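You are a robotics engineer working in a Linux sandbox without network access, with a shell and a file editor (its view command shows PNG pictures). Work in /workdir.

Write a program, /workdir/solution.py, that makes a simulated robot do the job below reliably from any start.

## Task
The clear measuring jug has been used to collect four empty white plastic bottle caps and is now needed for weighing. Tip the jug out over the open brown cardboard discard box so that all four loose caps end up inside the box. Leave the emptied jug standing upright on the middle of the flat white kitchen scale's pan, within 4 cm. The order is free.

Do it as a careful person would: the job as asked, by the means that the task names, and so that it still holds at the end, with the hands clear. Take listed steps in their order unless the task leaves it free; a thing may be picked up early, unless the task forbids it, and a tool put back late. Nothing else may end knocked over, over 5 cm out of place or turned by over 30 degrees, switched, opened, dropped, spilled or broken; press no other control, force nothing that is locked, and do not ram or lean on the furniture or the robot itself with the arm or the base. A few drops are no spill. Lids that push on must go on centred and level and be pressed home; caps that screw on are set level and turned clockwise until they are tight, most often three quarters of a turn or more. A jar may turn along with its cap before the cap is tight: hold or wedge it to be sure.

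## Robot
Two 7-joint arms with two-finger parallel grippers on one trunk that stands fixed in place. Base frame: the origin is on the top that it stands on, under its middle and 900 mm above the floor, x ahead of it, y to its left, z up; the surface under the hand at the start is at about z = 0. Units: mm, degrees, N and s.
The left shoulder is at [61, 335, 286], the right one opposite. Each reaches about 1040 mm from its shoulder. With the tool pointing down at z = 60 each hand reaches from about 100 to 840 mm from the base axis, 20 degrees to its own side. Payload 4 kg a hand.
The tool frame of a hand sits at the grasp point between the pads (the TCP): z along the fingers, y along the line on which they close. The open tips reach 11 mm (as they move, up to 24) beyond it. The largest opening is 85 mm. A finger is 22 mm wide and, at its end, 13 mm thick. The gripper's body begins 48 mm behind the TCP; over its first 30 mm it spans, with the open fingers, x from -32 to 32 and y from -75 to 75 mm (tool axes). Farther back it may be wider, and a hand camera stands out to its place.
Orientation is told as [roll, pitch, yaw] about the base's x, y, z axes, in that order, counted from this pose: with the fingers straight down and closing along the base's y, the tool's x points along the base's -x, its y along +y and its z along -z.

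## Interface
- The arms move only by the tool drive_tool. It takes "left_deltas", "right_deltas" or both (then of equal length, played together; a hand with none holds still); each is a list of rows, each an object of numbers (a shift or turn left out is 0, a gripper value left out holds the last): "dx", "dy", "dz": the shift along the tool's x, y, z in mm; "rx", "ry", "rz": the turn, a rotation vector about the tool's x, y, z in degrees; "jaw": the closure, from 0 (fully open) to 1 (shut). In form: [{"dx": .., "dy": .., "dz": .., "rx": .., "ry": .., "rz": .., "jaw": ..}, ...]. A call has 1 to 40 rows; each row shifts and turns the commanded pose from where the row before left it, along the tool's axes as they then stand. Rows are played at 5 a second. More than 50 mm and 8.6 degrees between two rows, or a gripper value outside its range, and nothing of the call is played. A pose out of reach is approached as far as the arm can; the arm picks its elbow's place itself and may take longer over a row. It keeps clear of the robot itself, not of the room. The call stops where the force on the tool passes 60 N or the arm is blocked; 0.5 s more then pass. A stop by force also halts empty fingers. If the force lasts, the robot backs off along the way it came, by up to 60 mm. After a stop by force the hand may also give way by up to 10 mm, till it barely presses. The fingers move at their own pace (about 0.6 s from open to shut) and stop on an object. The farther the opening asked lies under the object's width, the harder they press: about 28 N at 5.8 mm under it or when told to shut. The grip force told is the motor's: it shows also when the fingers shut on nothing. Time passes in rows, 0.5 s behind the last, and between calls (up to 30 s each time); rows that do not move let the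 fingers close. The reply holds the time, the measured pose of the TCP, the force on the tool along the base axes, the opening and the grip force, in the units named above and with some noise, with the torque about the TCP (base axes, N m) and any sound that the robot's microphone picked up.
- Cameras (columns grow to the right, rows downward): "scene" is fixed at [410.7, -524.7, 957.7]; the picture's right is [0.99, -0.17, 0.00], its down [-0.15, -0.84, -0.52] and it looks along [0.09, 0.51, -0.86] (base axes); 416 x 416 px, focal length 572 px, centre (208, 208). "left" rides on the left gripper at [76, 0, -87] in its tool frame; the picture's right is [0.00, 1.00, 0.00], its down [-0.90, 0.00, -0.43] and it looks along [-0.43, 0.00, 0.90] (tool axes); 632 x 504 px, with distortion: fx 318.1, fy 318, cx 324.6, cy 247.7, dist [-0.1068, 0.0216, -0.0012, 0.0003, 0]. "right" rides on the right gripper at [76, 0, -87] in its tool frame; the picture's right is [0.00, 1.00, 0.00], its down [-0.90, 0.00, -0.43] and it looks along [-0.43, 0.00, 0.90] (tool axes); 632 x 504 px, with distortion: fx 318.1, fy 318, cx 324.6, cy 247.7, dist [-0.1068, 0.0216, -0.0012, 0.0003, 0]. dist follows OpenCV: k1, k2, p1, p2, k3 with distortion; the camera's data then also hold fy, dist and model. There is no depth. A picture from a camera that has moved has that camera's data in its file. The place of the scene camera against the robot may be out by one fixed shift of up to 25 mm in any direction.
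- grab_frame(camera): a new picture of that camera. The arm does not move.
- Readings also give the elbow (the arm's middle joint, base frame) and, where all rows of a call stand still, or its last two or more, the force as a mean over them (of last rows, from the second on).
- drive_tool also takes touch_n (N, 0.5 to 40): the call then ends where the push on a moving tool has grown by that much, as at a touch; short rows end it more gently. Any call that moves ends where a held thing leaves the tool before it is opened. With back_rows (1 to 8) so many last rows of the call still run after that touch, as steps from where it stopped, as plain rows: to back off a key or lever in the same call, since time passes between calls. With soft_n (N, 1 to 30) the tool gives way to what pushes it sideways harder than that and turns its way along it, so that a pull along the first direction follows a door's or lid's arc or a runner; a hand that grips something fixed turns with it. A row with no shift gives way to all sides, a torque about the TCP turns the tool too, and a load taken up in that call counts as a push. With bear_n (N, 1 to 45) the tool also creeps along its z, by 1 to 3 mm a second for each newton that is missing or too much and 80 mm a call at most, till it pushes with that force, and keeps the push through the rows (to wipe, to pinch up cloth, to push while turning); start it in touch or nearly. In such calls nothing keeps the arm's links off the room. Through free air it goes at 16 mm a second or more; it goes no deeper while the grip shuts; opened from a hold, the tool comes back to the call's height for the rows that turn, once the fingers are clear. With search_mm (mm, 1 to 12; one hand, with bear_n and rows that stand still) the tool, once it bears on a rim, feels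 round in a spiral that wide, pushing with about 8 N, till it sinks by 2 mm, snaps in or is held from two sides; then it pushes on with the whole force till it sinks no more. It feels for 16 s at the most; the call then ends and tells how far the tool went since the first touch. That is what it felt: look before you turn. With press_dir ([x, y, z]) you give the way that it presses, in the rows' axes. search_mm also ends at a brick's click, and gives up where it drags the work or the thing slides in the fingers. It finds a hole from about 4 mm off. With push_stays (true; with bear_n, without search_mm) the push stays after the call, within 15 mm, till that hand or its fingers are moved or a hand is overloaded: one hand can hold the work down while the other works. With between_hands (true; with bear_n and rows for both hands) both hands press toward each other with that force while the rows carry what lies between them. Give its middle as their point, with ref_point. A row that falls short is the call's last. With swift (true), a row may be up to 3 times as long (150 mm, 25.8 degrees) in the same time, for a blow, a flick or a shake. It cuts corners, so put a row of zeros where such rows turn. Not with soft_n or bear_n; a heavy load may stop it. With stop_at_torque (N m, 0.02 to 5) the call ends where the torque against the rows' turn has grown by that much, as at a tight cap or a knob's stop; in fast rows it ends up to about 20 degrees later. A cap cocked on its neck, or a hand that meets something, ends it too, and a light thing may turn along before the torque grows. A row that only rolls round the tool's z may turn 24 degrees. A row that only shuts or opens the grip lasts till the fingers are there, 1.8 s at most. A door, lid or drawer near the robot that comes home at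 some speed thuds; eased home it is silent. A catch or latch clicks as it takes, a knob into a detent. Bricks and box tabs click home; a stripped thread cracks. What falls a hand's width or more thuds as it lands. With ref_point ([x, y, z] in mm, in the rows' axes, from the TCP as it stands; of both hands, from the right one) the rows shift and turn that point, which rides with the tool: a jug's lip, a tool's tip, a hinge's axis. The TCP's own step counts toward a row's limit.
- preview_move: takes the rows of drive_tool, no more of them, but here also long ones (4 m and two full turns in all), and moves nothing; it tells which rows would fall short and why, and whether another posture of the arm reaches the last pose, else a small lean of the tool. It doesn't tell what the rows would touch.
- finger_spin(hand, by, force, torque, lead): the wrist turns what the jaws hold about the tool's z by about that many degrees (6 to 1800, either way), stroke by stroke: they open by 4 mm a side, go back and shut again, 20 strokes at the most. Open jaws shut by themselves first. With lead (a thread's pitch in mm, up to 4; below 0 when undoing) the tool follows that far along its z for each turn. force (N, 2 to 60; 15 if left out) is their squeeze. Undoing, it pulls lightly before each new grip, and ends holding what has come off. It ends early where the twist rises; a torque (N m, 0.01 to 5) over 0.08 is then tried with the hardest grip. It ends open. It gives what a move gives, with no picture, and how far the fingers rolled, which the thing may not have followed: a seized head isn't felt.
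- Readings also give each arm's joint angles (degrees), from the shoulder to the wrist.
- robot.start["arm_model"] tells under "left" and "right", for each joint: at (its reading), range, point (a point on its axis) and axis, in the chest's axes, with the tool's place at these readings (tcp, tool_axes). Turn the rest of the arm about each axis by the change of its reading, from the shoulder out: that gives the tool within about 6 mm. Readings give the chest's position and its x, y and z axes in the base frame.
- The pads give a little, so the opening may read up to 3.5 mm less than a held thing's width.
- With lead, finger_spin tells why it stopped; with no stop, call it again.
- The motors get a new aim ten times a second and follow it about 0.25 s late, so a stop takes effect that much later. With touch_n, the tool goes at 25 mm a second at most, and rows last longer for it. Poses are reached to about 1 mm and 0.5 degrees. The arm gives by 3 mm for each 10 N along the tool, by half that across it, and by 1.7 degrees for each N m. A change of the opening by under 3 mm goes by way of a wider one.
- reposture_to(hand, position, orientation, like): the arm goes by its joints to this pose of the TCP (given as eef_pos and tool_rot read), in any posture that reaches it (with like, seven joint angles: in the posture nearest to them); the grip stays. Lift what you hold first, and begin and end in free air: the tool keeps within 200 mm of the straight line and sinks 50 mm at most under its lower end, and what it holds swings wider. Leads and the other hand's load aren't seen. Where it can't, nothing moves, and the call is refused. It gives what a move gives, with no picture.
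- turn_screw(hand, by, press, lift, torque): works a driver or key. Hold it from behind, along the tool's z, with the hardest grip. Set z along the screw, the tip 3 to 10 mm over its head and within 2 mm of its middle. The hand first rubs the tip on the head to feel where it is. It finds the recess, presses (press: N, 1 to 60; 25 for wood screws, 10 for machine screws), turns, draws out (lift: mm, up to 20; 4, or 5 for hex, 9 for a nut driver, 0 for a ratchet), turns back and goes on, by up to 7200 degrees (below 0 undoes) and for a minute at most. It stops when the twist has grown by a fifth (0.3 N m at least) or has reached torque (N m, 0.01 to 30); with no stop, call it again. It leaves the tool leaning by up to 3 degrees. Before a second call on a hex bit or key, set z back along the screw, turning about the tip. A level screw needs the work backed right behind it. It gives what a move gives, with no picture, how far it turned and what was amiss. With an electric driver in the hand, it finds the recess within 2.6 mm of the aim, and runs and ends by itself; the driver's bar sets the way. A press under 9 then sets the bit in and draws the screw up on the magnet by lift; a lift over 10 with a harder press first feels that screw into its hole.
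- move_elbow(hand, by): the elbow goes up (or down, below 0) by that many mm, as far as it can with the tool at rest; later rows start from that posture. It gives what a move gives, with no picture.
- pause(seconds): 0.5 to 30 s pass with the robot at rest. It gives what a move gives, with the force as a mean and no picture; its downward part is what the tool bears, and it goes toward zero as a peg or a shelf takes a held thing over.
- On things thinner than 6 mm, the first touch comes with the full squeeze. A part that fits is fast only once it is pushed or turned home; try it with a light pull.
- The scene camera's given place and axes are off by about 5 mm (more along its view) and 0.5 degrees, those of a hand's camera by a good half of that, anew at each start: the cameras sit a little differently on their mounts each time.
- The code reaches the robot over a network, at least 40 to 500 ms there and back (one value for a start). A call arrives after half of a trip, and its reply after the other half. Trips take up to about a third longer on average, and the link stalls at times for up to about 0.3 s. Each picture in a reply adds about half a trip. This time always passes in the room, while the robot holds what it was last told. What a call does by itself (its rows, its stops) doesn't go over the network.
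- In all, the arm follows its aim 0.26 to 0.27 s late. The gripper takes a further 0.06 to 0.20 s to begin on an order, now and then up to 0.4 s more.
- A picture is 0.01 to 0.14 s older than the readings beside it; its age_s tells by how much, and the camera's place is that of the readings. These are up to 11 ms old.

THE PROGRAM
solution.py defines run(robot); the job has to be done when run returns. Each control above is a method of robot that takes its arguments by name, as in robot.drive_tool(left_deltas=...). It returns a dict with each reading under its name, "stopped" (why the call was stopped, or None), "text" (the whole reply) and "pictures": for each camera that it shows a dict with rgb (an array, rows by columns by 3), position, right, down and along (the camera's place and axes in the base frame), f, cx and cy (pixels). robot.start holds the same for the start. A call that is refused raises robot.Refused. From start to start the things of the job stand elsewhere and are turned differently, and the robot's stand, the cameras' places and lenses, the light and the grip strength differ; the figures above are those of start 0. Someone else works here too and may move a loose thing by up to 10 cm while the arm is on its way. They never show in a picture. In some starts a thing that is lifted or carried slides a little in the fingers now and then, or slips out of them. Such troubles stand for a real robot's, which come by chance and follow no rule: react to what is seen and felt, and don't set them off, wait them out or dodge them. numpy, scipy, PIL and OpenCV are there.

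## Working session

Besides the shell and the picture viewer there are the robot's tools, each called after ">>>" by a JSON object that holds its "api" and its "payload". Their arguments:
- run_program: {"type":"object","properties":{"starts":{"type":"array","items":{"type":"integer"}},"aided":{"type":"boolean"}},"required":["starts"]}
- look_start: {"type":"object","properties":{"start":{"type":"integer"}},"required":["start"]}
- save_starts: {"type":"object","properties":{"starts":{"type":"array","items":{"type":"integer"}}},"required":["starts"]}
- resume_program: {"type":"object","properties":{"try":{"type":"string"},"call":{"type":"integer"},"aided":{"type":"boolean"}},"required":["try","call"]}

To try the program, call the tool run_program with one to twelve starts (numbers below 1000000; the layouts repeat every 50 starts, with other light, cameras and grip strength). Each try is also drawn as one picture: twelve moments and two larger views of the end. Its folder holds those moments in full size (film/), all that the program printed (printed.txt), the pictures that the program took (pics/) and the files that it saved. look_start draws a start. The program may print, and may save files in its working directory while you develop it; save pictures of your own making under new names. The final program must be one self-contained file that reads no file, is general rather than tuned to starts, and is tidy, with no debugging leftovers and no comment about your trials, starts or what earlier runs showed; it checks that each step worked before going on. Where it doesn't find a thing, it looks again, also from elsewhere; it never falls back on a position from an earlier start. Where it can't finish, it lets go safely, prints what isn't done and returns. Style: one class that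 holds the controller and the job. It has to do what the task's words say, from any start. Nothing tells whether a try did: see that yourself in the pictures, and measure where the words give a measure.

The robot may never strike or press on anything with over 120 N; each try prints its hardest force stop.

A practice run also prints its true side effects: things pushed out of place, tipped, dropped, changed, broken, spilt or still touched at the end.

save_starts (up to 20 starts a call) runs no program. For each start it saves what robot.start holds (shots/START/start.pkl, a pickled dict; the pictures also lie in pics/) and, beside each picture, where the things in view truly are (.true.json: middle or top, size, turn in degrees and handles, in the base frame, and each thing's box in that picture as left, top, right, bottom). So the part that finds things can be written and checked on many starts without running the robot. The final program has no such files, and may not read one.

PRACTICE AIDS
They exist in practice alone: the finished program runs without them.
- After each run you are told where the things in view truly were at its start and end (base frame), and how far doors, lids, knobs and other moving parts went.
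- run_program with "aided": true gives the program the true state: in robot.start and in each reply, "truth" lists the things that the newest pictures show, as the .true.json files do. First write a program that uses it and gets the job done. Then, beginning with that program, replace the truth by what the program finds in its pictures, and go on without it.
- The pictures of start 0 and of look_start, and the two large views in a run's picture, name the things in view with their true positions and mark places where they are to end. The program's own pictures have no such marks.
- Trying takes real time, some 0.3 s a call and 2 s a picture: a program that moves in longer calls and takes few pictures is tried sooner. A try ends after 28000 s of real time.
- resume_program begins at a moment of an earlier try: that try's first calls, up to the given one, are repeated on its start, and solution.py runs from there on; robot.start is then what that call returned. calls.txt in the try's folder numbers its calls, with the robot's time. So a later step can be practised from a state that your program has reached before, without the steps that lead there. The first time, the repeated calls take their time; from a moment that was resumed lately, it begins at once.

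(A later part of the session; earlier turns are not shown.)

View /workdir/runs/041_start92034/film.png

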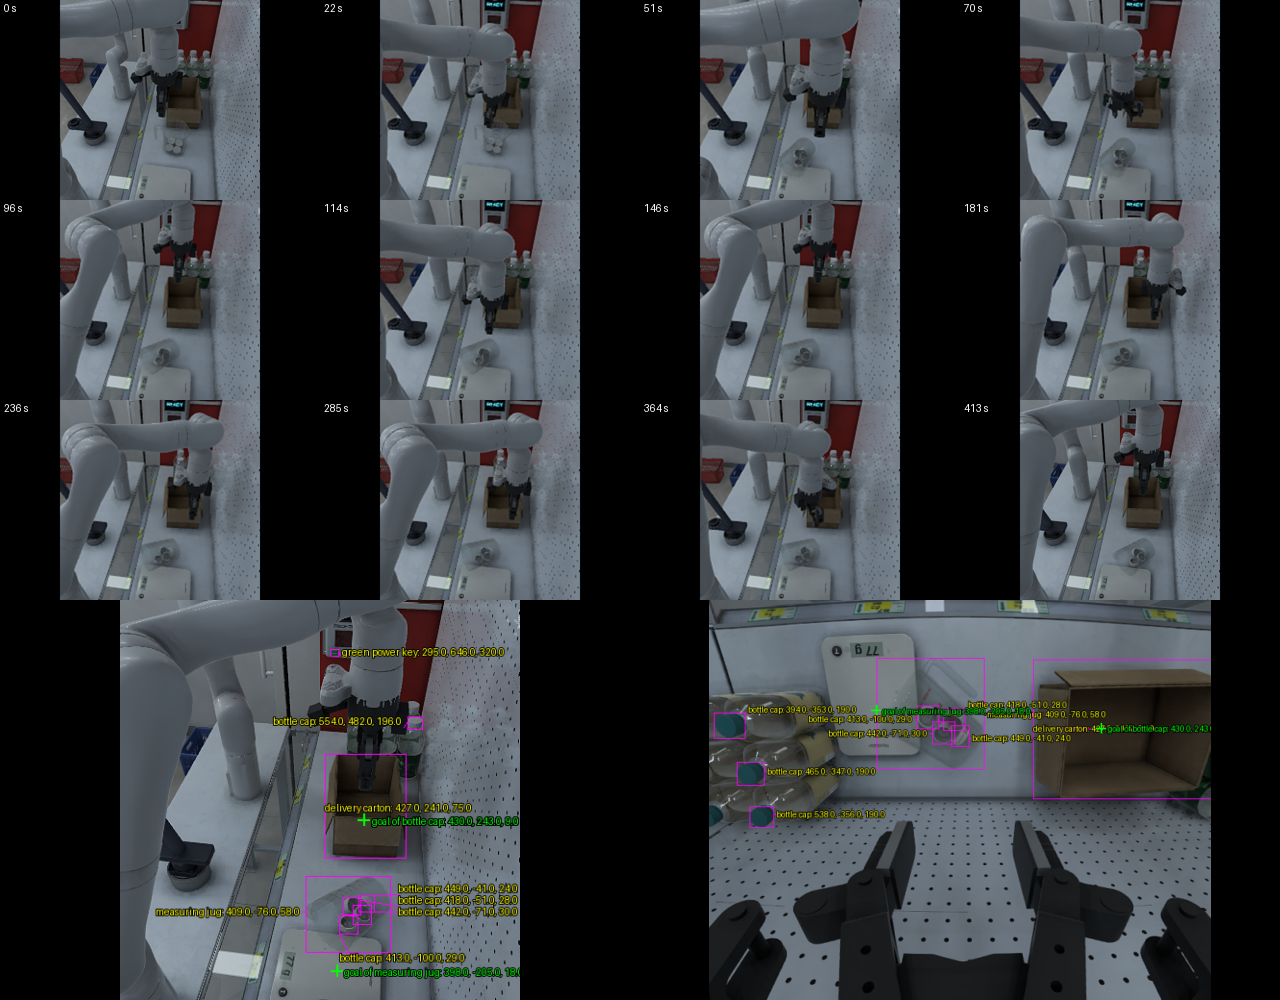

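```bash
cd /workdir/runs && cut -c1-190 041_start92034/trace.txt | grep -v "jug_model\|bare_model\|scale_model\|see_box\|rep:find_jug\| left " | sed -n 14,200p | grep -v "^ look" | cut -c1-150 | head -90; echo; grep "fallen_model\|see_patch" 041_start92029/trace.txt | head -6
```

```text
grip r t 29.5 [392, -62, 115] Fz -0.6 w 4.7 29.9 q [35, 28, -3, 109, -2, 39, 135] el 657
play<pick_up r t 30.9 [394, -63, 145] Fz -1.1 w 4.7 29.9 q [34, 26, -3, 107, -2, 45, 134] el 667
DROP
play<pick_up r t 34.7 [388, -63, 303] Fz -0.2 w 0.2 25.7 q [35, 14, -3, 91, -2, 72, 133] el 692
grip r t 37.4 [388, -63, 303] Fz -1.1 w 51.4 0.0 q [35, 14, -3, 91, -2, 72, 133] el 692
play<withdraw r t 38.2 [389, -63, 306] Fz 0.6 w 51.4 0.1 q [35, 14, -3, 90, -2, 72, 133] el 692
rep:find_patch<recover r t 61.8 [420, -30, 430] Fz 0.0 w 51.4 0.0 q [37, 23, -5, 55, 2, 102, 139] el 676
    see_patch [352.9 -77.2   0. ]
play<find_fallen r t 63.3 [378, -78, 311] Fz 0.0 w 51.4 0.0 q [35, 14, -4, 90, 1, 76, 141] el 696
    fallen_model 0.62 [346.9 -95.2   0. ] 255.0
play<turn_fallen r t 69.5 [355, -63, 299] Fz 0.2 w 51.4 0.1 q [50, 13, 10, 93, -2, 74, 35] el 694
play<turn_fallen r t 70.7 [354, -62, 200] Fz 0.2 w 85.2 0.1 q [49, 19, 9, 105, -4, 57, 37] el 685
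play<turn_fallen r t 75.5 [357, -66, 108] Fz 0.0 w 85.2 0.2 q [48, 28, 9, 113, -6, 40, 40] el 658 stopped in row 21 (right hand): the force on the too
play<turn_fallen r t 79.6 [469, -20, 62] Fz 0.1 w 85.2 0.0 q [53, 45, 26, 92, -24, 48, -17] el 581
play<withdraw r t 81.8 [468, -21, 309] Fz 0.3 w 85.2 0.0 q [55, 30, 32, 70, -15, 84, -25] el 650
play<find_fallen r t 87.6 [464, -21, 309] Fz 0.7 w 85.2 0.1 q [32, 28, -9, 69, 4, 83, 139] el 656
    fallen_model 0.42 [404.  -61.5   0. ] 176.0
play<withdraw r t 88.8 [463, -20, 309] Fz -0.1 w 85.2 0.1 q [32, 28, -9, 69, 4, 83, 139] el 656
rep:find_patch<recover r t 111.8 [420, -30, 430] Fz 0.0 w 85.2 0.1 q [37, 23, -5, 56, 2, 102, 139] el 676
    see_patch [364.1 -96.    0. ]
play<find_fallen r t 113.6 [388, -96, 310] Fz 0.3 w 85.2 0.0 q [32, 13, -4, 91, 1, 76, 144] el 695
    fallen_model 0.69 [355.1 -87.    0. ] 228.0
play<turn_fallen r t 120.9 [377, -63, 301] Fz 0.6 w 85.2 0.2 q [52, 15, 15, 90, -4, 76, 12] el 692
play<turn_fallen r t 122.1 [377, -63, 198] Fz -0.1 w 85.2 0.0 q [52, 21, 16, 102, -6, 58, 14] el 677
play<turn_fallen r t 126.9 [378, -64, 105] Fz 1.1 w 85.2 0.4 q [49, 30, 13, 109, -9, 42, 17] el 651 stopped in row 21 (right hand): the force on the t
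play<turn_fallen r t 129.9 [469, -20, 72] Fz 1.2 w 85.2 0.1 q [51, 44, 24, 92, -22, 49, -19] el 589
play<withdraw r t 132.0 [468, -20, 309] Fz -0.4 w 85.2 0.1 q [53, 29, 29, 70, -14, 84, -26] el 652
play<find_fallen r t 137.8 [462, -21, 308] Fz 0.2 w 85.2 0.0 q [31, 28, -11, 70, 5, 83, 138] el 658
    fallen_model 0.47 [407. -63.   0.] 176.0
play<withdraw r t 139.1 [462, -21, 310] Fz 0.0 w 85.2 0.1 q [31, 28, -11, 69, 5, 83, 138] el 658
rep:find_patch<recover r t 161.5 [420, -30, 430] Fz 0.3 w 85.2 0.1 q [38, 23, -4, 56, 1, 102, 139] el 675
    see_patch [365.8 -76.6   0. ]
play<find_fallen r t 163.1 [391, -75, 310] Fz -0.3 w 85.2 0.0 q [34, 16, -5, 88, 1, 77, 141] el 691
    fallen_model 0.74 [353.8 -84.1   0. ] 219.0
play<turn_fallen r t 170.3 [378, -65, 299] Fz 0.4 w 85.2 0.0 q [54, 16, 19, 90, -5, 75, 5] el 691
play<turn_fallen r t 171.5 [380, -64, 197] Fz 0.2 w 85.2 0.1 q [52, 21, 17, 102, -7, 57, 7] el 677
play<turn_fallen r t 176.3 [380, -64, 106] Fz 0.0 w 85.2 0.1 q [50, 30, 14, 110, -10, 42, 9] el 650 stopped in row 21 (right hand): the force on the t
play<turn_fallen r t 178.9 [468, -21, 72] Fz -0.6 w 85.2 0.1 q [51, 44, 23, 91, -20, 49, -20] el 588
play<withdraw r t 180.9 [469, -22, 309] Fz -0.4 w 85.2 0.0 q [53, 29, 28, 70, -13, 84, -27] el 652
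play<find_fallen r t 186.7 [461, -21, 309] Fz -0.9 w 85.2 0.2 q [30, 28, -12, 69, 6, 83, 138] el 655
    fallen_model 0.49 [405.5 -61.5   0. ] 176.0
play<withdraw r t 187.8 [461, -21, 309] Fz -0.3 w 85.2 0.0 q [30, 28, -12, 69, 6, 83, 138] el 655
rep:find_patch<recover r t 210.6 [420, -30, 430] Fz -0.5 w 85.2 0.1 q [37, 23, -5, 55, 2, 102, 139] el 675
    see_patch [359.  -81.8   0. ]
play<find_fallen r t 212.2 [384, -83, 309] Fz -0.1 w 85.2 0.0 q [35, 14, -3, 90, 1, 76, 142] el 693
    fallen_model 0.70 [353.  -83.3   0. ] 219.0
play<turn_fallen r t 219.8 [378, -62, 301] Fz -0.7 w 85.2 0.2 q [53, 15, 17, 90, -5, 75, 4] el 689
play<turn_fallen r t 221.1 [379, -63, 200] Fz 0.2 w 85.2 0.0 q [53, 21, 18, 102, -7, 58, 6] el 676
play<turn_fallen r t 225.9 [378, -63, 104] Fz 0.4 w 85.2 0.2 q [50, 30, 14, 110, -10, 42, 9] el 651 stopped in row 21 (right hand): the force on the t
play<turn_fallen r t 228.7 [469, -21, 70] Fz 0.2 w 85.2 0.0 q [51, 44, 23, 92, -21, 49, -20] el 589
play<withdraw r t 230.6 [470, -20, 310] Fz -0.4 w 85.2 0.0 q [53, 29, 28, 69, -13, 84, -26] el 650
play<find_fallen r t 236.4 [462, -22, 309] Fz 0.2 w 85.2 0.1 q [31, 28, -12, 69, 6, 83, 138] el 656
    fallen_model 0.49 [407. -63.   0.] 176.0
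play<withdraw r t 237.7 [461, -22, 309] Fz 0.5 w 85.2 0.0 q [31, 28, -12, 69, 6, 84, 138] el 656
rep:find_patch<recover r t 259.8 [420, -30, 429] Fz -0.2 w 85.2 0.1 q [37, 23, -5, 55, 2, 102, 139] el 670
    see_patch [354.3 -83.6   0. ]
play<find_fallen r t 261.3 [379, -82, 311] Fz 0.0 w 85.2 0.0 q [35, 13, -3, 90, 1, 76, 142] el 695
    fallen_model 0.68 [352.8 -83.6   0. ] 216.0
play<turn_fallen r t 268.4 [378, -65, 299] Fz -0.8 w 85.2 0.1 q [52, 16, 17, 90, -5, 75, 1] el 689
play<turn_fallen r t 269.6 [380, -65, 200] Fz -0.4 w 85.2 0.0 q [53, 21, 18, 102, -8, 58, 4] el 679
play<turn_fallen r t 274.6 [378, -65, 105] Fz 0.9 w 85.2 0.5 q [50, 30, 15, 110, -11, 42, 7] el 652 stopped in row 22 (right hand): the force on the t
play<turn_fallen r t 277.4 [470, -22, 72] Fz 0.1 w 85.2 0.2 q [51, 44, 23, 91, -20, 49, -20] el 589
play<withdraw r t 279.5 [471, -22, 310] Fz -0.4 w 85.2 0.0 q [52, 30, 28, 69, -13, 85, -27] el 647
play<find_fallen r t 285.3 [461, -22, 310] Fz 0.2 w 85.2 0.0 q [30, 28, -13, 70, 6, 83, 138] el 658
    fallen_model 0.48 [408.5 -61.5   0. ] 174.0
play<withdraw r t 286.3 [461, -22, 310] Fz 0.0 w 85.2 0.1 q [30, 28, -13, 70, 6, 83, 138] el 658
rep:find_patch<recover r t 307.1 [421, -29, 430] Fz 0.5 w 85.2 0.0 q [37, 23, -5, 55, 2, 102, 139] el 676
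    see_patch [360.3 -73.2   0. ]
play<find_fallen r t 308.8 [383, -73, 309] Fz -1.0 w 85.2 0.0 q [35, 15, -4, 89, 1, 76, 140] el 693
    fallen_model 0.72 [354.3 -83.7   0. ] 216.0
play<turn_fallen r t 316.2 [382, -65, 301] Fz -0.5 w 85.2 0.2 q [52, 16, 17, 90, -5, 76, 2] el 689
play<turn_fallen r t 317.3 [380, -66, 201] Fz 0.8 w 85.2 0.0 q [52, 21, 18, 102, -7, 58, 4] el 679
play<turn_fallen r t 322.3 [381, -63, 104] Fz 1.5 w 85.2 0.5 q [51, 30, 15, 109, -11, 42, 7] el 649 stopped in row 22 (right hand): the force on the t
play<turn_fallen r t 324.9 [469, -21, 72] Fz 0.0 w 85.2 0.1 q [51, 44, 23, 91, -21, 49, -20] el 586
play<withdraw r t 327.0 [468, -22, 310] Fz 0.3 w 85.2 0.0 q [53, 29, 28, 70, -13, 84, -27] el 651
play<find_fallen r t 332.8 [462, -21, 309] Fz 0.0 w 85.2 0.1 q [30, 28, -12, 69, 5, 83, 139] el 657
    fallen_model 0.49 [408.5 -63.    0. ] 174.0
play<withdraw r t 333.9 [462, -21, 309] Fz 0.2 w 85.2 0.0 q [30, 28, -12, 69, 6, 83, 138] el 658
rep:find_patch<recover r t 354.6 [421, -30, 429] Fz -0.4 w 85.2 0.0 q [36, 23, -5, 55, 2, 102, 139] el 670
    see_patch [363.  -80.4   0. ]
play<find_fallen r t 356.3 [389, -80, 311] Fz 1.1 w 85.2 0.0 q [35, 15, -4, 89, 1, 76, 142] el 689
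    fallen_model 0.73 [354.  -81.9   0. ] 216.0
play<turn_fallen r t 363.8 [379, -63, 300] Fz 0.7 w 85.2 0.1 q [53, 16, 18, 90, -5, 75, 1] el 691
play<turn_fallen r t 365.0 [378, -65, 202] Fz -0.7 w 85.2 0.1 q [53, 21, 18, 102, -8, 58, 4] el 677
play<turn_fallen r t 370.0 [382, -62, 103] Fz 1.4 w 85.2 0.3 q [50, 30, 15, 109, -11, 42, 8] el 650 stopped in row 22 (right hand): the force on the t
play<turn_fallen r t 372.6 [469, -21, 73] Fz -0.3 w 85.2 0.0 q [51, 44, 23, 91, -20, 50, -20] el 588
play<withdraw r t 374.7 [469, -20, 310] Fz 0.6 w 85.2 0.1 q [53, 30, 28, 69, -13, 85, -26] el 649
play<find_fallen r t 380.5 [460, -23, 309] Fz 0.4 w 85.2 0.1 q [30, 28, -12, 70, 5, 82, 138] el 659
    fallen_model 0.50 [407.  -61.5   0. ] 176.0
rep:stand_up<recover r t 390.1 [317, -55, 309] Fz 0.1 w 85.2 0.1 q [92, 6, 7, 122, 56, 65, -31] el 705

    see_patch [532.7 -71.    0. ]
    fallen_model 0.68 [534.2 -96.5   0. ] 270.0
    see_patch [530.2 -74.1   0. ]
    fallen_model 0.70 [534.7 -95.1   0. ] 270.0
    see_patch [531.8 -76.3   0. ]
    fallen_model 0.69 [534.8 -95.8   0. ] 270.0
```

```bash
cd /workdir/dev && cp sol.py ../solution.py && md5sum ../solution.py && python -m pyflakes ../solution.py; grep -n "open(\|pickle\|truth" ../solution.py; wc -l ../solution.py; ls ../runs | sed 's/.*start//' | sort -n | uniq | tail -3
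```

```text
04cbb8a759616f3c65daadbeac2ca567  ../solution.py
743 ../solution.py
92034
92035
92036
python3.13: No module named pyflakes
```

>>> {"api": "run_program", "payload": {"starts": [100000,101029,102044,103007,104013,105018,106022,107031,108037,109041,110046,111049], "aided": false}}

```text
start 100000: the program ran to its end; ended at 95 s after 43 calls; force stops 0; side effects: none; picture: runs/042_start100000/film.png
truly, at the start (base frame, mm): measuring jug middle [557.0, -64.0, 73.0], turned -171.0 degrees; delivery carton middle [369.0, 186.0, 75.0], turned -92.0 degrees; kitchen scale pan top [448.0, -255.0, 18.0], turned -90.0 degrees; bottle cap middle [587.0, -40.0, 12.0], turned -79.0 degrees; bottle cap middle [593.0, -78.0, 12.0], turned -83.0 degrees; bottle cap middle [548.0, -46.0, 12.0], turned -83.0 degrees; bottle cap middle [555.0, -84.0, 12.0], turned -80.0 degrees; bottle cap middle [444.0, -403.0, 190.0], turned -93.0 degrees; bottle cap middle [515.0, -397.0, 190.0], turned -90.0 degrees; bottle cap middle [588.0, -406.0, 190.0], turned -88.0 degrees; bottle cap middle [442.0, -502.0, 190.0], turned -92.0 degrees; bottle cap middle [515.0, -504.0, 190.0], turned -89.0 degrees; green tea bottle middle [444.0, -403.0, 97.0], turned -93.0 degrees; green tea bottle middle [515.0, -397.0, 97.0], turned -90.0 degrees; bottle cap middle [445.0, 425.0, 196.0], turned -80.0 degrees; kitchen scale middle [430.0, -255.0, 9.0], turned -90.0 degrees
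truly, at the end (base frame, mm): measuring jug middle [462.0, -251.0, 91.0], turned 6.0 degrees; delivery carton middle [369.0, 186.0, 75.0], turned -92.0 degrees; kitchen scale pan top [448.0, -255.0, 18.0], turned -90.0 degrees; bottle cap middle [397.0, 183.0, 31.0], turned -60.0 degrees; bottle cap middle [394.0, 171.0, 14.0], turned 123.0 degrees; bottle cap middle [326.0, 157.0, 14.0], turned 48.0 degrees; bottle cap middle [399.0, 86.0, 14.0], turned -134.0 degrees; bottle cap middle [444.0, -403.0, 190.0], turned -93.0 degrees; bottle cap middle [515.0, -397.0, 190.0], turned -90.0 degrees; bottle cap middle [588.0, -406.0, 190.0], turned -88.0 degrees; kitchen scale middle [430.0, -255.0, 9.0], turned -90.0 degrees; green tea bottle middle [444.0, -403.0, 97.0], turned -93.0 degrees; green tea bottle middle [515.0, -397.0, 97.0], turned -90.0 degrees; kitchen scale tare button middle [344.0, -310.0, 19.0], slid to -0.0 (shut 0.0, open 2.0); green tea bottle middle [588.0, -406.0, 97.0], turned -88.0 degrees; green tea bottle middle [442.0, -502.0, 97.0], turned -92.0 degrees
truly, parts that move: green power key slides from 0 (shut) to 4 (open) mm: -0 at the start, -0 to -0 on the way, -0 at the end; kitchen scale tare button slides from 0 (shut) to 2 (open) mm: -0 at the start, -0 to -0 on the way, -0 at the end; clear ticket flap turns from 0 (shut) to 105 (open) degrees: -0 at the start, -0 to -0 on the way, -0 at the end
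Done: the four caps are in the box and the empty jug stands on the scale.

start 101029: the program ran to its end; ended at 82 s after 43 calls; force stops 0; side effects: none; picture: runs/042_start101029/film.png
truly, at the start (base frame, mm): measuring jug middle [510.0, 62.0, 73.0], turned 167.0 degrees; delivery carton middle [412.0, 298.0, 75.0], turned -90.0 degrees; kitchen scale pan top [398.0, -155.0, 18.0], turned -90.0 degrees; bottle cap middle [547.0, 74.0, 12.0], turned -102.0 degrees; bottle cap middle [538.0, 35.0, 12.0], turned -105.0 degrees; bottle cap middle [509.0, 82.0, 12.0], turned -105.0 degrees; bottle cap middle [500.0, 44.0, 12.0], turned -102.0 degrees; bottle cap middle [394.0, -303.0, 190.0], turned -93.0 degrees; bottle cap middle [465.0, -297.0, 190.0], turned -90.0 degrees; bottle cap middle [538.0, -306.0, 190.0], turned -88.0 degrees; bottle cap middle [392.0, -402.0, 190.0], turned -92.0 degrees; green tea bottle middle [394.0, -303.0, 97.0], turned -93.0 degrees; kitchen scale middle [380.0, -155.0, 9.0], turned -90.0 degrees; green tea bottle middle [465.0, -297.0, 97.0], turned -90.0 degrees; bottle cap middle [465.0, -404.0, 190.0], turned -89.0 degrees; kitchen scale tare button middle [294.0, -210.0, 19.0], slid to -0.0 (shut 0.0, open 2.0)
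truly, at the end (base frame, mm): measuring jug middle [410.0, -153.0, 91.0], turned -8.0 degrees; delivery carton middle [412.0, 298.0, 75.0], turned -90.0 degrees; kitchen scale pan top [398.0, -155.0, 18.0], turned -90.0 degrees; bottle cap middle [398.0, 343.0, 14.0], turned -11.0 degrees; bottle cap middle [403.0, 280.0, 25.0], turned 9.0 degrees; bottle cap middle [369.0, 211.0, 14.0], turned 119.0 degrees; bottle cap middle [434.0, 214.0, 14.0], turned -122.0 degrees; bottle cap middle [394.0, -303.0, 190.0], turned -93.0 degrees; bottle cap middle [465.0, -297.0, 190.0], turned -90.0 degrees; bottle cap middle [538.0, -306.0, 190.0], turned -88.0 degrees; kitchen scale middle [380.0, -155.0, 9.0], turned -90.0 degrees; green tea bottle middle [394.0, -303.0, 97.0], turned -93.0 degrees; green tea bottle middle [465.0, -297.0, 97.0], turned -90.0 degrees; kitchen scale tare button middle [294.0, -210.0, 19.0], slid to -0.0 (shut 0.0, open 2.0); green tea bottle middle [538.0, -306.0, 97.0], turned -88.0 degrees; green tea bottle middle [392.0, -402.0, 97.0], turned -92.0 degrees
truly, parts that move: kitchen scale tare button slides from 0 (shut) to 2 (open) mm: -0 at the start, -0 to -0 on the way, -0 at the end; clear ticket flap turns from 0 (shut) to 105 (open) degrees: -0 at the start, -0 to -0 on the way, -0 at the end; green power key slides from 0 (shut) to 4 (open) mm: -0 at the start, -0 to -0 on the way, -0 at the end
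Done: the four caps are in the box and the empty jug stands on the scale.

start 102044: the program ran to its end; ended at 81 s after 43 calls; force stops 0; side effects: none; picture: runs/042_start102044/film.png
truly, at the start (base frame, mm): measuring jug middle [558.0, 29.0, 73.0], turned -89.0 degrees; delivery carton middle [504.0, 238.0, 75.0], turned 1.0 degrees; kitchen scale pan top [448.0, -205.0, 18.0], turned -90.0 degrees; bottle cap middle [538.0, 63.0, 12.0], turned 2.0 degrees; bottle cap middle [577.0, 64.0, 12.0], turned -1.0 degrees; bottle cap middle [539.0, 24.0, 12.0], turned -1.0 degrees; bottle cap middle [578.0, 25.0, 12.0], turned 2.0 degrees; bottle cap middle [444.0, -353.0, 190.0], turned -93.0 degrees; bottle cap middle [515.0, -347.0, 190.0], turned -90.0 degrees; bottle cap middle [445.0, 475.0, 196.0], turned -80.0 degrees; bottle cap middle [524.0, 478.0, 196.0], turned -110.0 degrees; bottle cap middle [442.0, -452.0, 190.0], turned -92.0 degrees; clear ticket flap middle [233.0, 95.0, -3.0], turned to -0.0 degrees (shut 0.0, open 105.0); price ticket middle [270.0, 77.0, -25.0], turned -90.0 degrees; green tea bottle middle [444.0, -353.0, 97.0], turned -93.0 degrees; bottle cap middle [515.0, -454.0, 190.0], turned -89.0 degrees
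truly, at the end (base frame, mm): measuring jug middle [435.0, -201.0, 91.0], turned -177.0 degrees; delivery carton middle [504.0, 238.0, 75.0], turned 1.0 degrees; kitchen scale pan top [448.0, -205.0, 18.0], turned -90.0 degrees; bottle cap middle [390.0, 196.0, 25.0], turned -92.0 degrees; bottle cap middle [469.0, 188.0, 14.0], turned -161.0 degrees; bottle cap middle [507.0, 192.0, 14.0], turned -37.0 degrees; bottle cap middle [418.0, 180.0, 14.0], turned 123.0 degrees; bottle cap middle [444.0, -353.0, 190.0], turned -93.0 degrees; bottle cap middle [515.0, -347.0, 190.0], turned -90.0 degrees; bottle cap middle [588.0, -356.0, 190.0], turned -88.0 degrees; kitchen scale middle [430.0, -205.0, 9.0], turned -90.0 degrees; green tea bottle middle [444.0, -353.0, 97.0], turned -93.0 degrees; green tea bottle middle [515.0, -347.0, 97.0], turned -90.0 degrees; kitchen scale tare button middle [344.0, -260.0, 19.0], slid to -0.0 (shut 0.0, open 2.0); green tea bottle middle [588.0, -356.0, 97.0], turned -88.0 degrees; green tea bottle middle [442.0, -452.0, 97.0], turned -92.0 degrees
truly, parts that move: clear ticket flap turns from 0 (shut) to 105 (open) degrees: -0 at the start, -0 to -0 on the way, -0 at the end; green power key slides from 0 (shut) to 4 (open) mm: -0 at the start, -0 to -0 on the way, -0 at the end; kitchen scale tare button slides from 0 (shut) to 2 (open) mm: -0 at the start, -0 to -0 on the way, -0 at the end
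Done: the four caps are in the box and the empty jug stands on the scale.

start 103007: the program ran to its end; ended at 92 s after 43 calls; force stops 0; side effects: none; picture: runs/042_start103007/film.png
truly, at the start (base frame, mm): measuring jug middle [435.0, -15.0, 73.0], turned 180.0 degrees; delivery carton middle [408.0, 238.0, 75.0], turned -118.0 degrees; kitchen scale pan top [448.0, -205.0, 18.0], turned -90.0 degrees; bottle cap middle [469.0, 5.0, 12.0], turned -89.0 degrees; bottle cap middle [469.0, -35.0, 12.0], turned -92.0 degrees; bottle cap middle [430.0, 4.0, 12.0], turned -92.0 degrees; bottle cap middle [430.0, -35.0, 12.0], turned -89.0 degrees; bottle cap middle [444.0, -353.0, 190.0], turned -93.0 degrees; bottle cap middle [515.0, -347.0, 190.0], turned -90.0 degrees; bottle cap middle [445.0, 475.0, 196.0], turned -80.0 degrees; bottle cap middle [588.0, -356.0, 190.0], turned -88.0 degrees; bottle cap middle [524.0, 478.0, 196.0], turned -110.0 degrees; bottle cap middle [442.0, -452.0, 190.0], turned -92.0 degrees; kitchen scale middle [430.0, -205.0, 9.0], turned -90.0 degrees; green tea bottle middle [444.0, -353.0, 97.0], turned -93.0 degrees
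truly, at the end (base frame, mm): measuring jug middle [467.0, -202.0, 91.0], turned -3.0 degrees; delivery carton middle [408.0, 238.0, 75.0], turned -118.0 degrees; kitchen scale pan top [448.0, -205.0, 18.0], turned -90.0 degrees; bottle cap middle [393.0, 198.0, 25.0], turned -91.0 degrees; bottle cap middle [400.0, 157.0, 14.0], turned 79.0 degrees; bottle cap middle [397.0, 303.0, 14.0], turned -124.0 degrees; bottle cap middle [419.0, 271.0, 14.0], turned -76.0 degrees; bottle cap middle [444.0, -353.0, 190.0], turned -93.0 degrees; bottle cap middle [515.0, -347.0, 190.0], turned -90.0 degrees; bottle cap middle [588.0, -356.0, 190.0], turned -88.0 degrees; kitchen scale middle [430.0, -205.0, 9.0], turned -90.0 degrees; green tea bottle middle [444.0, -353.0, 97.0], turned -93.0 degrees; green tea bottle middle [515.0, -347.0, 97.0], turned -90.0 degrees; kitchen scale tare button middle [344.0, -260.0, 19.0], slid to -0.0 (shut 0.0, open 2.0); green tea bottle middle [588.0, -356.0, 97.0], turned -88.0 degrees; green power key middle [345.0, 646.0, 320.0], slid to -0.0 (shut 0.0, open 4.0)
truly, parts that move: green power key slides from 0 (shut) to 4 (open) mm: -0 at the start, -0 to -0 on the way, -0 at the end; clear ticket flap turns from 0 (shut) to 105 (open) degrees: -0 at the start, -0 to -0 on the way, -0 at the end; kitchen scale tare button slides from 0 (shut) to 2 (open) mm: -0 at the start, -0 to -0 on the way, -0 at the end
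Done: the four caps are in the box and the empty jug stands on the scale.

start 104013: the program ran to its end; ended at 86 s after 43 calls; force stops 0; side effects: none; picture: runs/042_start104013/film.png
truly, at the start (base frame, mm): measuring jug middle [472.0, -51.0, 73.0], turned 23.0 degrees; delivery carton middle [362.0, 214.0, 75.0], turned 12.0 degrees; kitchen scale pan top [398.0, -255.0, 18.0], turned -90.0 degrees; bottle cap middle [449.0, -83.0, 12.0], turned 114.0 degrees; bottle cap middle [433.0, -47.0, 12.0], turned 111.0 degrees; bottle cap middle [485.0, -67.0, 12.0], turned 111.0 degrees; bottle cap middle [469.0, -31.0, 12.0], turned 114.0 degrees; bottle cap middle [395.0, 425.0, 196.0], turned -80.0 degrees; bottle cap middle [394.0, -403.0, 190.0], turned -93.0 degrees; bottle cap middle [465.0, -397.0, 190.0], turned -90.0 degrees; bottle cap middle [474.0, 428.0, 196.0], turned -110.0 degrees; bottle cap middle [538.0, -406.0, 190.0], turned -88.0 degrees; bottle cap middle [554.0, 432.0, 196.0], turned -60.0 degrees; bottle cap middle [390.0, 512.0, 196.0], turned -95.0 degrees; mint water bottle middle [395.0, 425.0, 101.0], turned -80.0 degrees; bottle cap middle [392.0, -502.0, 190.0], turned -92.0 degrees
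truly, at the end (base frame, mm): measuring jug middle [385.0, -260.0, 91.0], turned -174.0 degrees; delivery carton middle [362.0, 214.0, 75.0], turned 12.0 degrees; kitchen scale pan top [398.0, -255.0, 18.0], turned -90.0 degrees; bottle cap middle [281.0, 189.0, 14.0], turned -157.0 degrees; bottle cap middle [349.0, 228.0, 14.0], turned 135.0 degrees; bottle cap middle [312.0, 211.0, 14.0], turned -77.0 degrees; bottle cap middle [342.0, 186.0, 14.0], turned -150.0 degrees; bottle cap middle [394.0, -403.0, 190.0], turned -93.0 degrees; bottle cap middle [465.0, -397.0, 190.0], turned -90.0 degrees; bottle cap middle [538.0, -406.0, 190.0], turned -88.0 degrees; kitchen scale middle [380.0, -255.0, 9.0], turned -90.0 degrees; green tea bottle middle [394.0, -403.0, 97.0], turned -93.0 degrees; green tea bottle middle [465.0, -397.0, 97.0], turned -90.0 degrees; kitchen scale tare button middle [294.0, -310.0, 19.0], slid to -0.0 (shut 0.0, open 2.0); green tea bottle middle [538.0, -406.0, 97.0], turned -88.0 degrees; green tea bottle middle [392.0, -502.0, 97.0], turned -92.0 degrees
truly, parts that move: green power key slides from 0 (shut) to 4 (open) mm: -0 at the start, -0 to -0 on the way, -0 at the end; kitchen scale tare button slides from 0 (shut) to 2 (open) mm: -0 at the start, -0 to -0 on the way, -0 at the end; clear ticket flap turns from 0 (shut) to 105 (open) degrees: -0 at the start, -0 to -0 on the way, -0 at the end
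Done: the four caps are in the box and the empty jug stands on the scale.

start 105018: the program ran to its end; ended at 80 s after 43 calls; force stops 0; side effects: none; picture: runs/042_start105018/film.png
truly, at the start (base frame, mm): measuring jug middle [485.0, -15.0, 73.0], turned 180.0 degrees; delivery carton middle [493.0, 235.0, 75.0], turned -152.0 degrees; kitchen scale pan top [498.0, -205.0, 18.0], turned -90.0 degrees; bottle cap middle [519.0, 5.0, 12.0], turned -89.0 degrees; bottle cap middle [519.0, -35.0, 12.0], turned -92.0 degrees; bottle cap middle [480.0, 4.0, 12.0], turned -92.0 degrees; bottle cap middle [480.0, -35.0, 12.0], turned -89.0 degrees; bottle cap middle [494.0, -353.0, 190.0], turned -93.0 degrees; bottle cap middle [565.0, -347.0, 190.0], turned -90.0 degrees; bottle cap middle [495.0, 475.0, 196.0], turned -80.0 degrees; kitchen scale tare button middle [394.0, -260.0, 19.0], slid to -0.0 (shut 0.0, open 2.0); clear ticket flap middle [283.0, 95.0, -3.0], turned to -0.0 degrees (shut 0.0, open 105.0); kitchen scale middle [480.0, -205.0, 9.0], turned -90.0 degrees; green tea bottle middle [494.0, -353.0, 97.0], turned -93.0 degrees; bottle cap middle [492.0, -452.0, 190.0], turned -92.0 degrees; bottle cap middle [638.0, -356.0, 190.0], turned -88.0 degrees
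truly, at the end (base frame, mm): measuring jug middle [516.0, -202.0, 91.0], turned -1.0 degrees; delivery carton middle [493.0, 235.0, 75.0], turned -152.0 degrees; kitchen scale pan top [498.0, -205.0, 18.0], turned -90.0 degrees; bottle cap middle [437.0, 134.0, 14.0], turned -90.0 degrees; bottle cap middle [498.0, 265.0, 14.0], turned 171.0 degrees; bottle cap middle [497.0, 203.0, 14.0], turned -107.0 degrees; bottle cap middle [542.0, 197.0, 14.0], turned -10.0 degrees; bottle cap middle [494.0, -353.0, 190.0], turned -93.0 degrees; bottle cap middle [565.0, -347.0, 190.0], turned -90.0 degrees; bottle cap middle [638.0, -356.0, 190.0], turned -88.0 degrees; kitchen scale middle [480.0, -205.0, 9.0], turned -90.0 degrees; green tea bottle middle [494.0, -353.0, 97.0], turned -93.0 degrees; green tea bottle middle [565.0, -347.0, 97.0], turned -90.0 degrees; kitchen scale tare button middle [394.0, -260.0, 19.0], slid to -0.0 (shut 0.0, open 2.0); green tea bottle middle [638.0, -356.0, 97.0], turned -88.0 degrees; green tea bottle middle [492.0, -452.0, 97.0], turned -92.0 degrees
truly, parts that move: kitchen scale tare button slides from 0 (shut) to 2 (open) mm: -0 at the start, -0 to -0 on the way, -0 at the end; clear ticket flap turns from 0 (shut) to 105 (open) degrees: -0 at the start, -0 to -0 on the way, -0 at the end; green power key slides from 0 (shut) to 4 (open) mm: -0 at the start, -0 to -0 on the way, -0 at the end
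Done: the four caps are in the box and the empty jug stands on the scale.

start 106022: the program ran to its end; ended at 82 s after 43 calls; force stops 0; side effects: none; picture: runs/042_start106022/film.png
truly, at the start (base frame, mm): measuring jug middle [385.0, -15.0, 73.0], turned 180.0 degrees; delivery carton middle [392.0, 224.0, 75.0], turned 86.0 degrees; kitchen scale pan top [398.0, -205.0, 18.0], turned -90.0 degrees; bottle cap middle [419.0, 5.0, 12.0], turned -89.0 degrees; bottle cap middle [419.0, -35.0, 12.0], turned -92.0 degrees; bottle cap middle [380.0, 4.0, 12.0], turned -92.0 degrees; bottle cap middle [380.0, -35.0, 12.0], turned -89.0 degrees; bottle cap middle [394.0, -353.0, 190.0], turned -93.0 degrees; bottle cap middle [465.0, -347.0, 190.0], turned -90.0 degrees; bottle cap middle [395.0, 475.0, 196.0], turned -80.0 degrees; bottle cap middle [538.0, -356.0, 190.0], turned -88.0 degrees; bottle cap middle [474.0, 478.0, 196.0], turned -110.0 degrees; kitchen scale middle [380.0, -205.0, 9.0], turned -90.0 degrees; green tea bottle middle [394.0, -353.0, 97.0], turned -93.0 degrees; bottle cap middle [392.0, -452.0, 190.0], turned -92.0 degrees; green tea bottle middle [465.0, -347.0, 97.0], turned -90.0 degrees
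truly, at the end (base frame, mm): measuring jug middle [411.0, -202.0, 91.0], turned -8.0 degrees; delivery carton middle [392.0, 224.0, 75.0], turned 86.0 degrees; kitchen scale pan top [398.0, -205.0, 18.0], turned -90.0 degrees; bottle cap middle [401.0, 153.0, 14.0], turned -109.0 degrees; bottle cap middle [374.0, 121.0, 25.0], turned 148.0 degrees; bottle cap middle [437.0, 124.0, 14.0], turned -100.0 degrees; bottle cap middle [442.0, 172.0, 14.0], turned -62.0 degrees; bottle cap middle [394.0, -353.0, 190.0], turned -93.0 degrees; bottle cap middle [465.0, -347.0, 190.0], turned -90.0 degrees; bottle cap middle [538.0, -356.0, 190.0], turned -88.0 degrees; kitchen scale middle [380.0, -205.0, 9.0], turned -90.0 degrees; green tea bottle middle [394.0, -353.0, 97.0], turned -93.0 degrees; green tea bottle middle [465.0, -347.0, 97.0], turned -90.0 degrees; kitchen scale tare button middle [294.0, -260.0, 19.0], slid to -0.0 (shut 0.0, open 2.0); green tea bottle middle [538.0, -356.0, 97.0], turned -88.0 degrees; green tea bottle middle [392.0, -452.0, 97.0], turned -92.0 degrees
truly, parts that move: green power key slides from 0 (shut) to 4 (open) mm: -0 at the start, -0 to -0 on the way, -0 at the end; kitchen scale tare button slides from 0 (shut) to 2 (open) mm: -0 at the start, -0 to -0 on the way, -0 at the end; clear ticket flap turns from 0 (shut) to 105 (open) degrees: -0 at the start, -0 to -0 on the way, -0 at the end
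Done: the four caps are in the box and the empty jug stands on the scale.

start 107031: the program ran to its end; ended at 80 s after 43 calls; force stops 0; side effects: none; picture: runs/042_start107031/film.png
truly, at the start (base frame, mm): measuring jug middle [482.0, 49.0, 73.0], turned -164.0 degrees; delivery carton middle [489.0, 306.0, 75.0], turned -80.0 degrees; kitchen scale pan top [448.0, -155.0, 18.0], turned -90.0 degrees; bottle cap middle [509.0, 77.0, 12.0], turned -72.0 degrees; bottle cap middle [520.0, 40.0, 12.0], turned -75.0 degrees; bottle cap middle [472.0, 66.0, 12.0], turned -75.0 degrees; bottle cap middle [483.0, 29.0, 12.0], turned -73.0 degrees; bottle cap middle [444.0, -303.0, 190.0], turned -93.0 degrees; bottle cap middle [515.0, -297.0, 190.0], turned -90.0 degrees; bottle cap middle [588.0, -306.0, 190.0], turned -88.0 degrees; bottle cap middle [442.0, -402.0, 190.0], turned -92.0 degrees; green tea bottle middle [444.0, -303.0, 97.0], turned -93.0 degrees; kitchen scale middle [430.0, -155.0, 9.0], turned -90.0 degrees; kitchen scale tare button middle [344.0, -210.0, 19.0], slid to -0.0 (shut 0.0, open 2.0); green tea bottle middle [515.0, -297.0, 97.0], turned -90.0 degrees; bottle cap middle [515.0, -404.0, 190.0], turned -89.0 degrees
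truly, at the end (base frame, mm): measuring jug middle [464.0, -149.0, 91.0], turned 4.0 degrees; delivery carton middle [489.0, 306.0, 75.0], turned -80.0 degrees; kitchen scale pan top [448.0, -155.0, 18.0], turned -90.0 degrees; bottle cap middle [418.0, 309.0, 25.0], turned 100.0 degrees; bottle cap middle [523.0, 295.0, 14.0], turned 94.0 degrees; bottle cap middle [505.0, 209.0, 25.0], turned 100.0 degrees; bottle cap middle [470.0, 245.0, 14.0], turned 88.0 degrees; bottle cap middle [444.0, -303.0, 190.0], turned -93.0 degrees; bottle cap middle [515.0, -297.0, 190.0], turned -90.0 degrees; bottle cap middle [588.0, -306.0, 190.0], turned -88.0 degrees; kitchen scale middle [430.0, -155.0, 9.0], turned -90.0 degrees; green tea bottle middle [444.0, -303.0, 97.0], turned -93.0 degrees; green tea bottle middle [515.0, -297.0, 97.0], turned -90.0 degrees; kitchen scale tare button middle [344.0, -210.0, 19.0], slid to -0.0 (shut 0.0, open 2.0); green tea bottle middle [588.0, -306.0, 97.0], turned -88.0 degrees; price ticket middle [270.0, -138.0, -25.0], turned -90.0 degrees
truly, parts that move: kitchen scale tare button slides from 0 (shut) to 2 (open) mm: -0 at the start, -0 to -0 on the way, -0 at the end; green power key slides from 0 (shut) to 4 (open) mm: -0 at the start, -0 to -0 on the way, -0 at the end; clear ticket flap turns from 0 (shut) to 105 (open) degrees: -0 at the start, -0 to -0 on the way, -0 at the end
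Done: the four caps are in the box and the empty jug stands on the scale.

start 108037: the program ran to its end; ended at 91 s after 43 calls; force stops 0; side effects: none; picture: runs/042_start108037/film.png
truly, at the start (base frame, mm): measuring jug middle [516.0, -46.0, 73.0], turned -156.0 degrees; delivery carton middle [475.0, 211.0, 75.0], turned -95.0 degrees; kitchen scale pan top [448.0, -255.0, 18.0], turned -90.0 degrees; bottle cap middle [539.0, -14.0, 12.0], turned -65.0 degrees; bottle cap middle [555.0, -50.0, 12.0], turned -68.0 degrees; bottle cap middle [503.0, -30.0, 12.0], turned -68.0 degrees; bottle cap middle [519.0, -66.0, 12.0], turned -65.0 degrees; bottle cap middle [444.0, -403.0, 190.0], turned -93.0 degrees; bottle cap middle [515.0, -397.0, 190.0], turned -90.0 degrees; bottle cap middle [445.0, 425.0, 196.0], turned -80.0 degrees; bottle cap middle [588.0, -406.0, 190.0], turned -88.0 degrees; bottle cap middle [442.0, -502.0, 190.0], turned -92.0 degrees; bottle cap middle [524.0, 428.0, 196.0], turned -110.0 degrees; green tea bottle middle [444.0, -403.0, 97.0], turned -93.0 degrees; kitchen scale tare button middle [344.0, -310.0, 19.0], slid to -0.0 (shut 0.0, open 2.0); kitchen scale middle [430.0, -255.0, 9.0], turned -90.0 degrees
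truly, at the end (base frame, mm): measuring jug middle [463.0, -247.0, 91.0], turned 7.0 degrees; delivery carton middle [475.0, 211.0, 75.0], turned -95.0 degrees; kitchen scale pan top [448.0, -255.0, 18.0], turned -90.0 degrees; bottle cap middle [529.0, 164.0, 14.0], turned 13.0 degrees; bottle cap middle [451.0, 192.0, 14.0], turned 110.0 degrees; bottle cap middle [450.0, 114.0, 25.0], turned 87.0 degrees; bottle cap middle [413.0, 168.0, 14.0], turned 174.0 degrees; bottle cap middle [444.0, -403.0, 190.0], turned -93.0 degrees; bottle cap middle [515.0, -397.0, 190.0], turned -90.0 degrees; bottle cap middle [588.0, -406.0, 190.0], turned -88.0 degrees; kitchen scale middle [430.0, -255.0, 9.0], turned -90.0 degrees; green tea bottle middle [444.0, -403.0, 97.0], turned -93.0 degrees; green tea bottle middle [515.0, -397.0, 97.0], turned -90.0 degrees; kitchen scale tare button middle [344.0, -310.0, 19.0], slid to -0.0 (shut 0.0, open 2.0); green tea bottle middle [588.0, -406.0, 97.0], turned -88.0 degrees; green power key middle [345.0, 596.0, 320.0], slid to -0.0 (shut 0.0, open 4.0)
truly, parts that move: kitchen scale tare button slides from 0 (shut) to 2 (open) mm: -0 at the start, -0 to -0 on the way, -0 at the end; green power key slides from 0 (shut) to 4 (open) mm: -0 at the start, -0 to -0 on the way, -0 at the end; clear ticket flap turns from 0 (shut) to 105 (open) degrees: -0 at the start, -0 to -0 on the way, -0 at the end
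Done: the four caps are in the box and the empty jug stands on the scale.

start 109041: the program ran to its end; ended at 80 s after 43 calls; force stops 0; side effects: none; picture: runs/042_start109041/film.png
truly, at the start (base frame, mm): measuring jug middle [435.0, -15.0, 73.0], turned 180.0 degrees; delivery carton middle [466.0, 235.0, 75.0], turned -168.0 degrees; kitchen scale pan top [448.0, -205.0, 18.0], turned -90.0 degrees; bottle cap middle [469.0, 5.0, 12.0], turned -89.0 degrees; bottle cap middle [469.0, -35.0, 12.0], turned -92.0 degrees; bottle cap middle [430.0, 5.0, 12.0], turned -92.0 degrees; bottle cap middle [430.0, -35.0, 12.0], turned -89.0 degrees; bottle cap middle [444.0, -353.0, 190.0], turned -93.0 degrees; bottle cap middle [515.0, -347.0, 190.0], turned -90.0 degrees; bottle cap middle [588.0, -356.0, 190.0], turned -88.0 degrees; bottle cap middle [445.0, 475.0, 196.0], turned -80.0 degrees; kitchen scale middle [430.0, -205.0, 9.0], turned -90.0 degrees; green tea bottle middle [444.0, -353.0, 97.0], turned -93.0 degrees; kitchen scale tare button middle [344.0, -260.0, 19.0], slid to -0.0 (shut 0.0, open 2.0); bottle cap middle [442.0, -452.0, 190.0], turned -92.0 degrees; clear ticket flap middle [233.0, 95.0, -3.0], turned to -0.0 degrees (shut 0.0, open 105.0)
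truly, at the end (base frame, mm): measuring jug middle [463.0, -209.0, 91.0], turned -4.0 degrees; delivery carton middle [466.0, 235.0, 75.0], turned -168.0 degrees; kitchen scale pan top [448.0, -205.0, 18.0], turned -90.0 degrees; bottle cap middle [458.0, 197.0, 14.0], turned -31.0 degrees; bottle cap middle [517.0, 198.0, 25.0], turned -66.0 degrees; bottle cap middle [383.0, 153.0, 14.0], turned -171.0 degrees; bottle cap middle [427.0, 173.0, 14.0], turned -126.0 degrees; bottle cap middle [444.0, -353.0, 190.0], turned -93.0 degrees; bottle cap middle [515.0, -347.0, 190.0], turned -90.0 degrees; bottle cap middle [588.0, -356.0, 190.0], turned -88.0 degrees; green tea bottle middle [444.0, -353.0, 97.0], turned -93.0 degrees; kitchen scale middle [430.0, -205.0, 9.0], turned -90.0 degrees; green tea bottle middle [515.0, -347.0, 97.0], turned -90.0 degrees; kitchen scale tare button middle [344.0, -260.0, 19.0], slid to -0.0 (shut 0.0, open 2.0); green tea bottle middle [588.0, -356.0, 97.0], turned -88.0 degrees; green tea bottle middle [442.0, -452.0, 97.0], turned -92.0 degrees
truly, parts that move: kitchen scale tare button slides from 0 (shut) to 2 (open) mm: -0 at the start, -0 to -0 on the way, -0 at the end; clear ticket flap turns from 0 (shut) to 105 (open) degrees: -0 at the start, -0 to -0 on the way, -0 at the end; green power key slides from 0 (shut) to 4 (open) mm: -0 at the start, -0 to -0 on the way, -0 at the end
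Done: the four caps are in the box and the empty jug stands on the scale.

start 110046: the program ran to its end; ended at 84 s after 43 calls; force stops 0; side effects: none; picture: runs/042_start110046/film.png
truly, at the start (base frame, mm): measuring jug middle [601.0, -65.0, 73.0], turned 14.0 degrees; delivery carton middle [526.0, 173.0, 75.0], turned -177.0 degrees; kitchen scale pan top [498.0, -255.0, 18.0], turned -90.0 degrees; bottle cap middle [573.0, -92.0, 12.0], turned 105.0 degrees; bottle cap middle [563.0, -54.0, 12.0], turned 102.0 degrees; bottle cap middle [611.0, -82.0, 12.0], turned 102.0 degrees; bottle cap middle [601.0, -44.0, 12.0], turned 105.0 degrees; bottle cap middle [494.0, -403.0, 190.0], turned -93.0 degrees; bottle cap middle [565.0, -397.0, 190.0], turned -90.0 degrees; bottle cap middle [495.0, 425.0, 196.0], turned -80.0 degrees; clear ticket flap middle [283.0, 45.0, -3.0], turned to -0.0 degrees (shut 0.0, open 105.0); bottle cap middle [492.0, -502.0, 190.0], turned -92.0 degrees; kitchen scale tare button middle [394.0, -310.0, 19.0], slid to -0.0 (shut 0.0, open 2.0); green tea bottle middle [494.0, -403.0, 97.0], turned -93.0 degrees; bottle cap middle [574.0, 428.0, 196.0], turned -110.0 degrees; price ticket middle [320.0, 27.0, -25.0], turned -90.0 degrees
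truly, at the end (base frame, mm): measuring jug middle [484.0, -248.0, 91.0], turned 174.0 degrees; delivery carton middle [526.0, 173.0, 75.0], turned -177.0 degrees; kitchen scale pan top [498.0, -255.0, 18.0], turned -90.0 degrees; bottle cap middle [495.0, 107.0, 14.0], turned -87.0 degrees; bottle cap middle [429.0, 142.0, 14.0], turned -107.0 degrees; bottle cap middle [518.0, 168.0, 14.0], turned -29.0 degrees; bottle cap middle [590.0, 138.0, 14.0], turned -152.0 degrees; bottle cap middle [494.0, -403.0, 190.0], turned -93.0 degrees; bottle cap middle [565.0, -397.0, 190.0], turned -90.0 degrees; bottle cap middle [638.0, -406.0, 190.0], turned -88.0 degrees; kitchen scale middle [480.0, -255.0, 9.0], turned -90.0 degrees; green tea bottle middle [494.0, -403.0, 97.0], turned -93.0 degrees; green tea bottle middle [565.0, -397.0, 97.0], turned -90.0 degrees; kitchen scale tare button middle [394.0, -310.0, 19.0], slid to -0.0 (shut 0.0, open 2.0); green tea bottle middle [638.0, -406.0, 97.0], turned -88.0 degrees; green power key middle [395.0, 596.0, 320.0], slid to -0.0 (shut 0.0, open 4.0)
truly, parts that move: clear ticket flap turns from 0 (shut) to 105 (open) degrees: -0 at the start, -0 to -0 on the way, -0 at the end; kitchen scale tare button slides from 0 (shut) to 2 (open) mm: -0 at the start, -0 to -0 on the way, -0 at the end; green power key slides from 0 (shut) to 4 (open) mm: -0 at the start, -0 to -0 on the way, -0 at the end
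Done: the four caps are in the box and the empty jug stands on the scale.

start 111049: the program ran to its end; ended at 108 s after 61 calls; force stops 0; side effects: none; picture: runs/042_start111049/film.png
truly, at the start (base frame, mm): measuring jug middle [377.0, -5.0, 73.0], turned 19.0 degrees; delivery carton middle [402.0, 295.0, 75.0], turned 180.0 degrees; kitchen scale pan top [448.0, -205.0, 18.0], turned -90.0 degrees; bottle cap middle [351.0, -35.0, 12.0], turned 110.0 degrees; bottle cap middle [338.0, 2.0, 12.0], turned 107.0 degrees; bottle cap middle [388.0, -22.0, 12.0], turned 107.0 degrees; bottle cap middle [375.0, 15.0, 12.0], turned 110.0 degrees; bottle cap middle [444.0, -353.0, 190.0], turned -93.0 degrees; bottle cap middle [515.0, -347.0, 190.0], turned -90.0 degrees; bottle cap middle [445.0, 475.0, 196.0], turned -80.0 degrees; bottle cap middle [588.0, -356.0, 190.0], turned -88.0 degrees; bottle cap middle [442.0, -452.0, 190.0], turned -92.0 degrees
truly, at the end (base frame, mm): measuring jug middle [436.0, -206.0, 91.0], turned -174.0 degrees; delivery carton middle [402.0, 295.0, 75.0], turned 180.0 degrees; kitchen scale pan top [448.0, -205.0, 18.0], turned -90.0 degrees; bottle cap middle [378.0, 267.0, 14.0], turned 69.0 degrees; bottle cap middle [451.0, 259.0, 14.0], turned -171.0 degrees; bottle cap middle [423.0, 232.0, 14.0], turned 44.0 degrees; bottle cap middle [409.0, 294.0, 25.0], turned 134.0 degrees; bottle cap middle [444.0, -353.0, 190.0], turned -93.0 degrees; bottle cap middle [515.0, -347.0, 190.0], turned -90.0 degrees; bottle cap middle [588.0, -356.0, 190.0], turned -88.0 degrees; kitchen scale middle [430.0, -205.0, 9.0], turned -90.0 degrees; green tea bottle middle [444.0, -353.0,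 97.0], turned -93.0 degrees; green tea bottle middle [515.0, -347.0, 97.0], turned -90.0 degrees; kitchen scale tare button middle [344.0, -260.0, 19.0], slid to -0.0 (shut 0.0, open 2.0); green tea bottle middle [588.0, -356.0, 97.0], turned -88.0 degrees; green power key middle [345.0, 646.0, 320.0], slid to -0.0 (shut 0.0, open 4.0)
truly, parts that move: green power key slides from 0 (shut) to 4 (open) mm: -0 at the start, -0 to -0 on the way, -0 at the end; kitchen scale tare button slides from 0 (shut) to 2 (open) mm: -0 at the start, -0 to -0 on the way, -0 at the end; clear ticket flap turns from 0 (shut) to 105 (open) degrees: -0 at the start, -0 to -0 on the way, -0 at the end
Setback: the jug's wall is not between the fingers
Done: the four caps are in the box and the empty jug stands on the scale.
```

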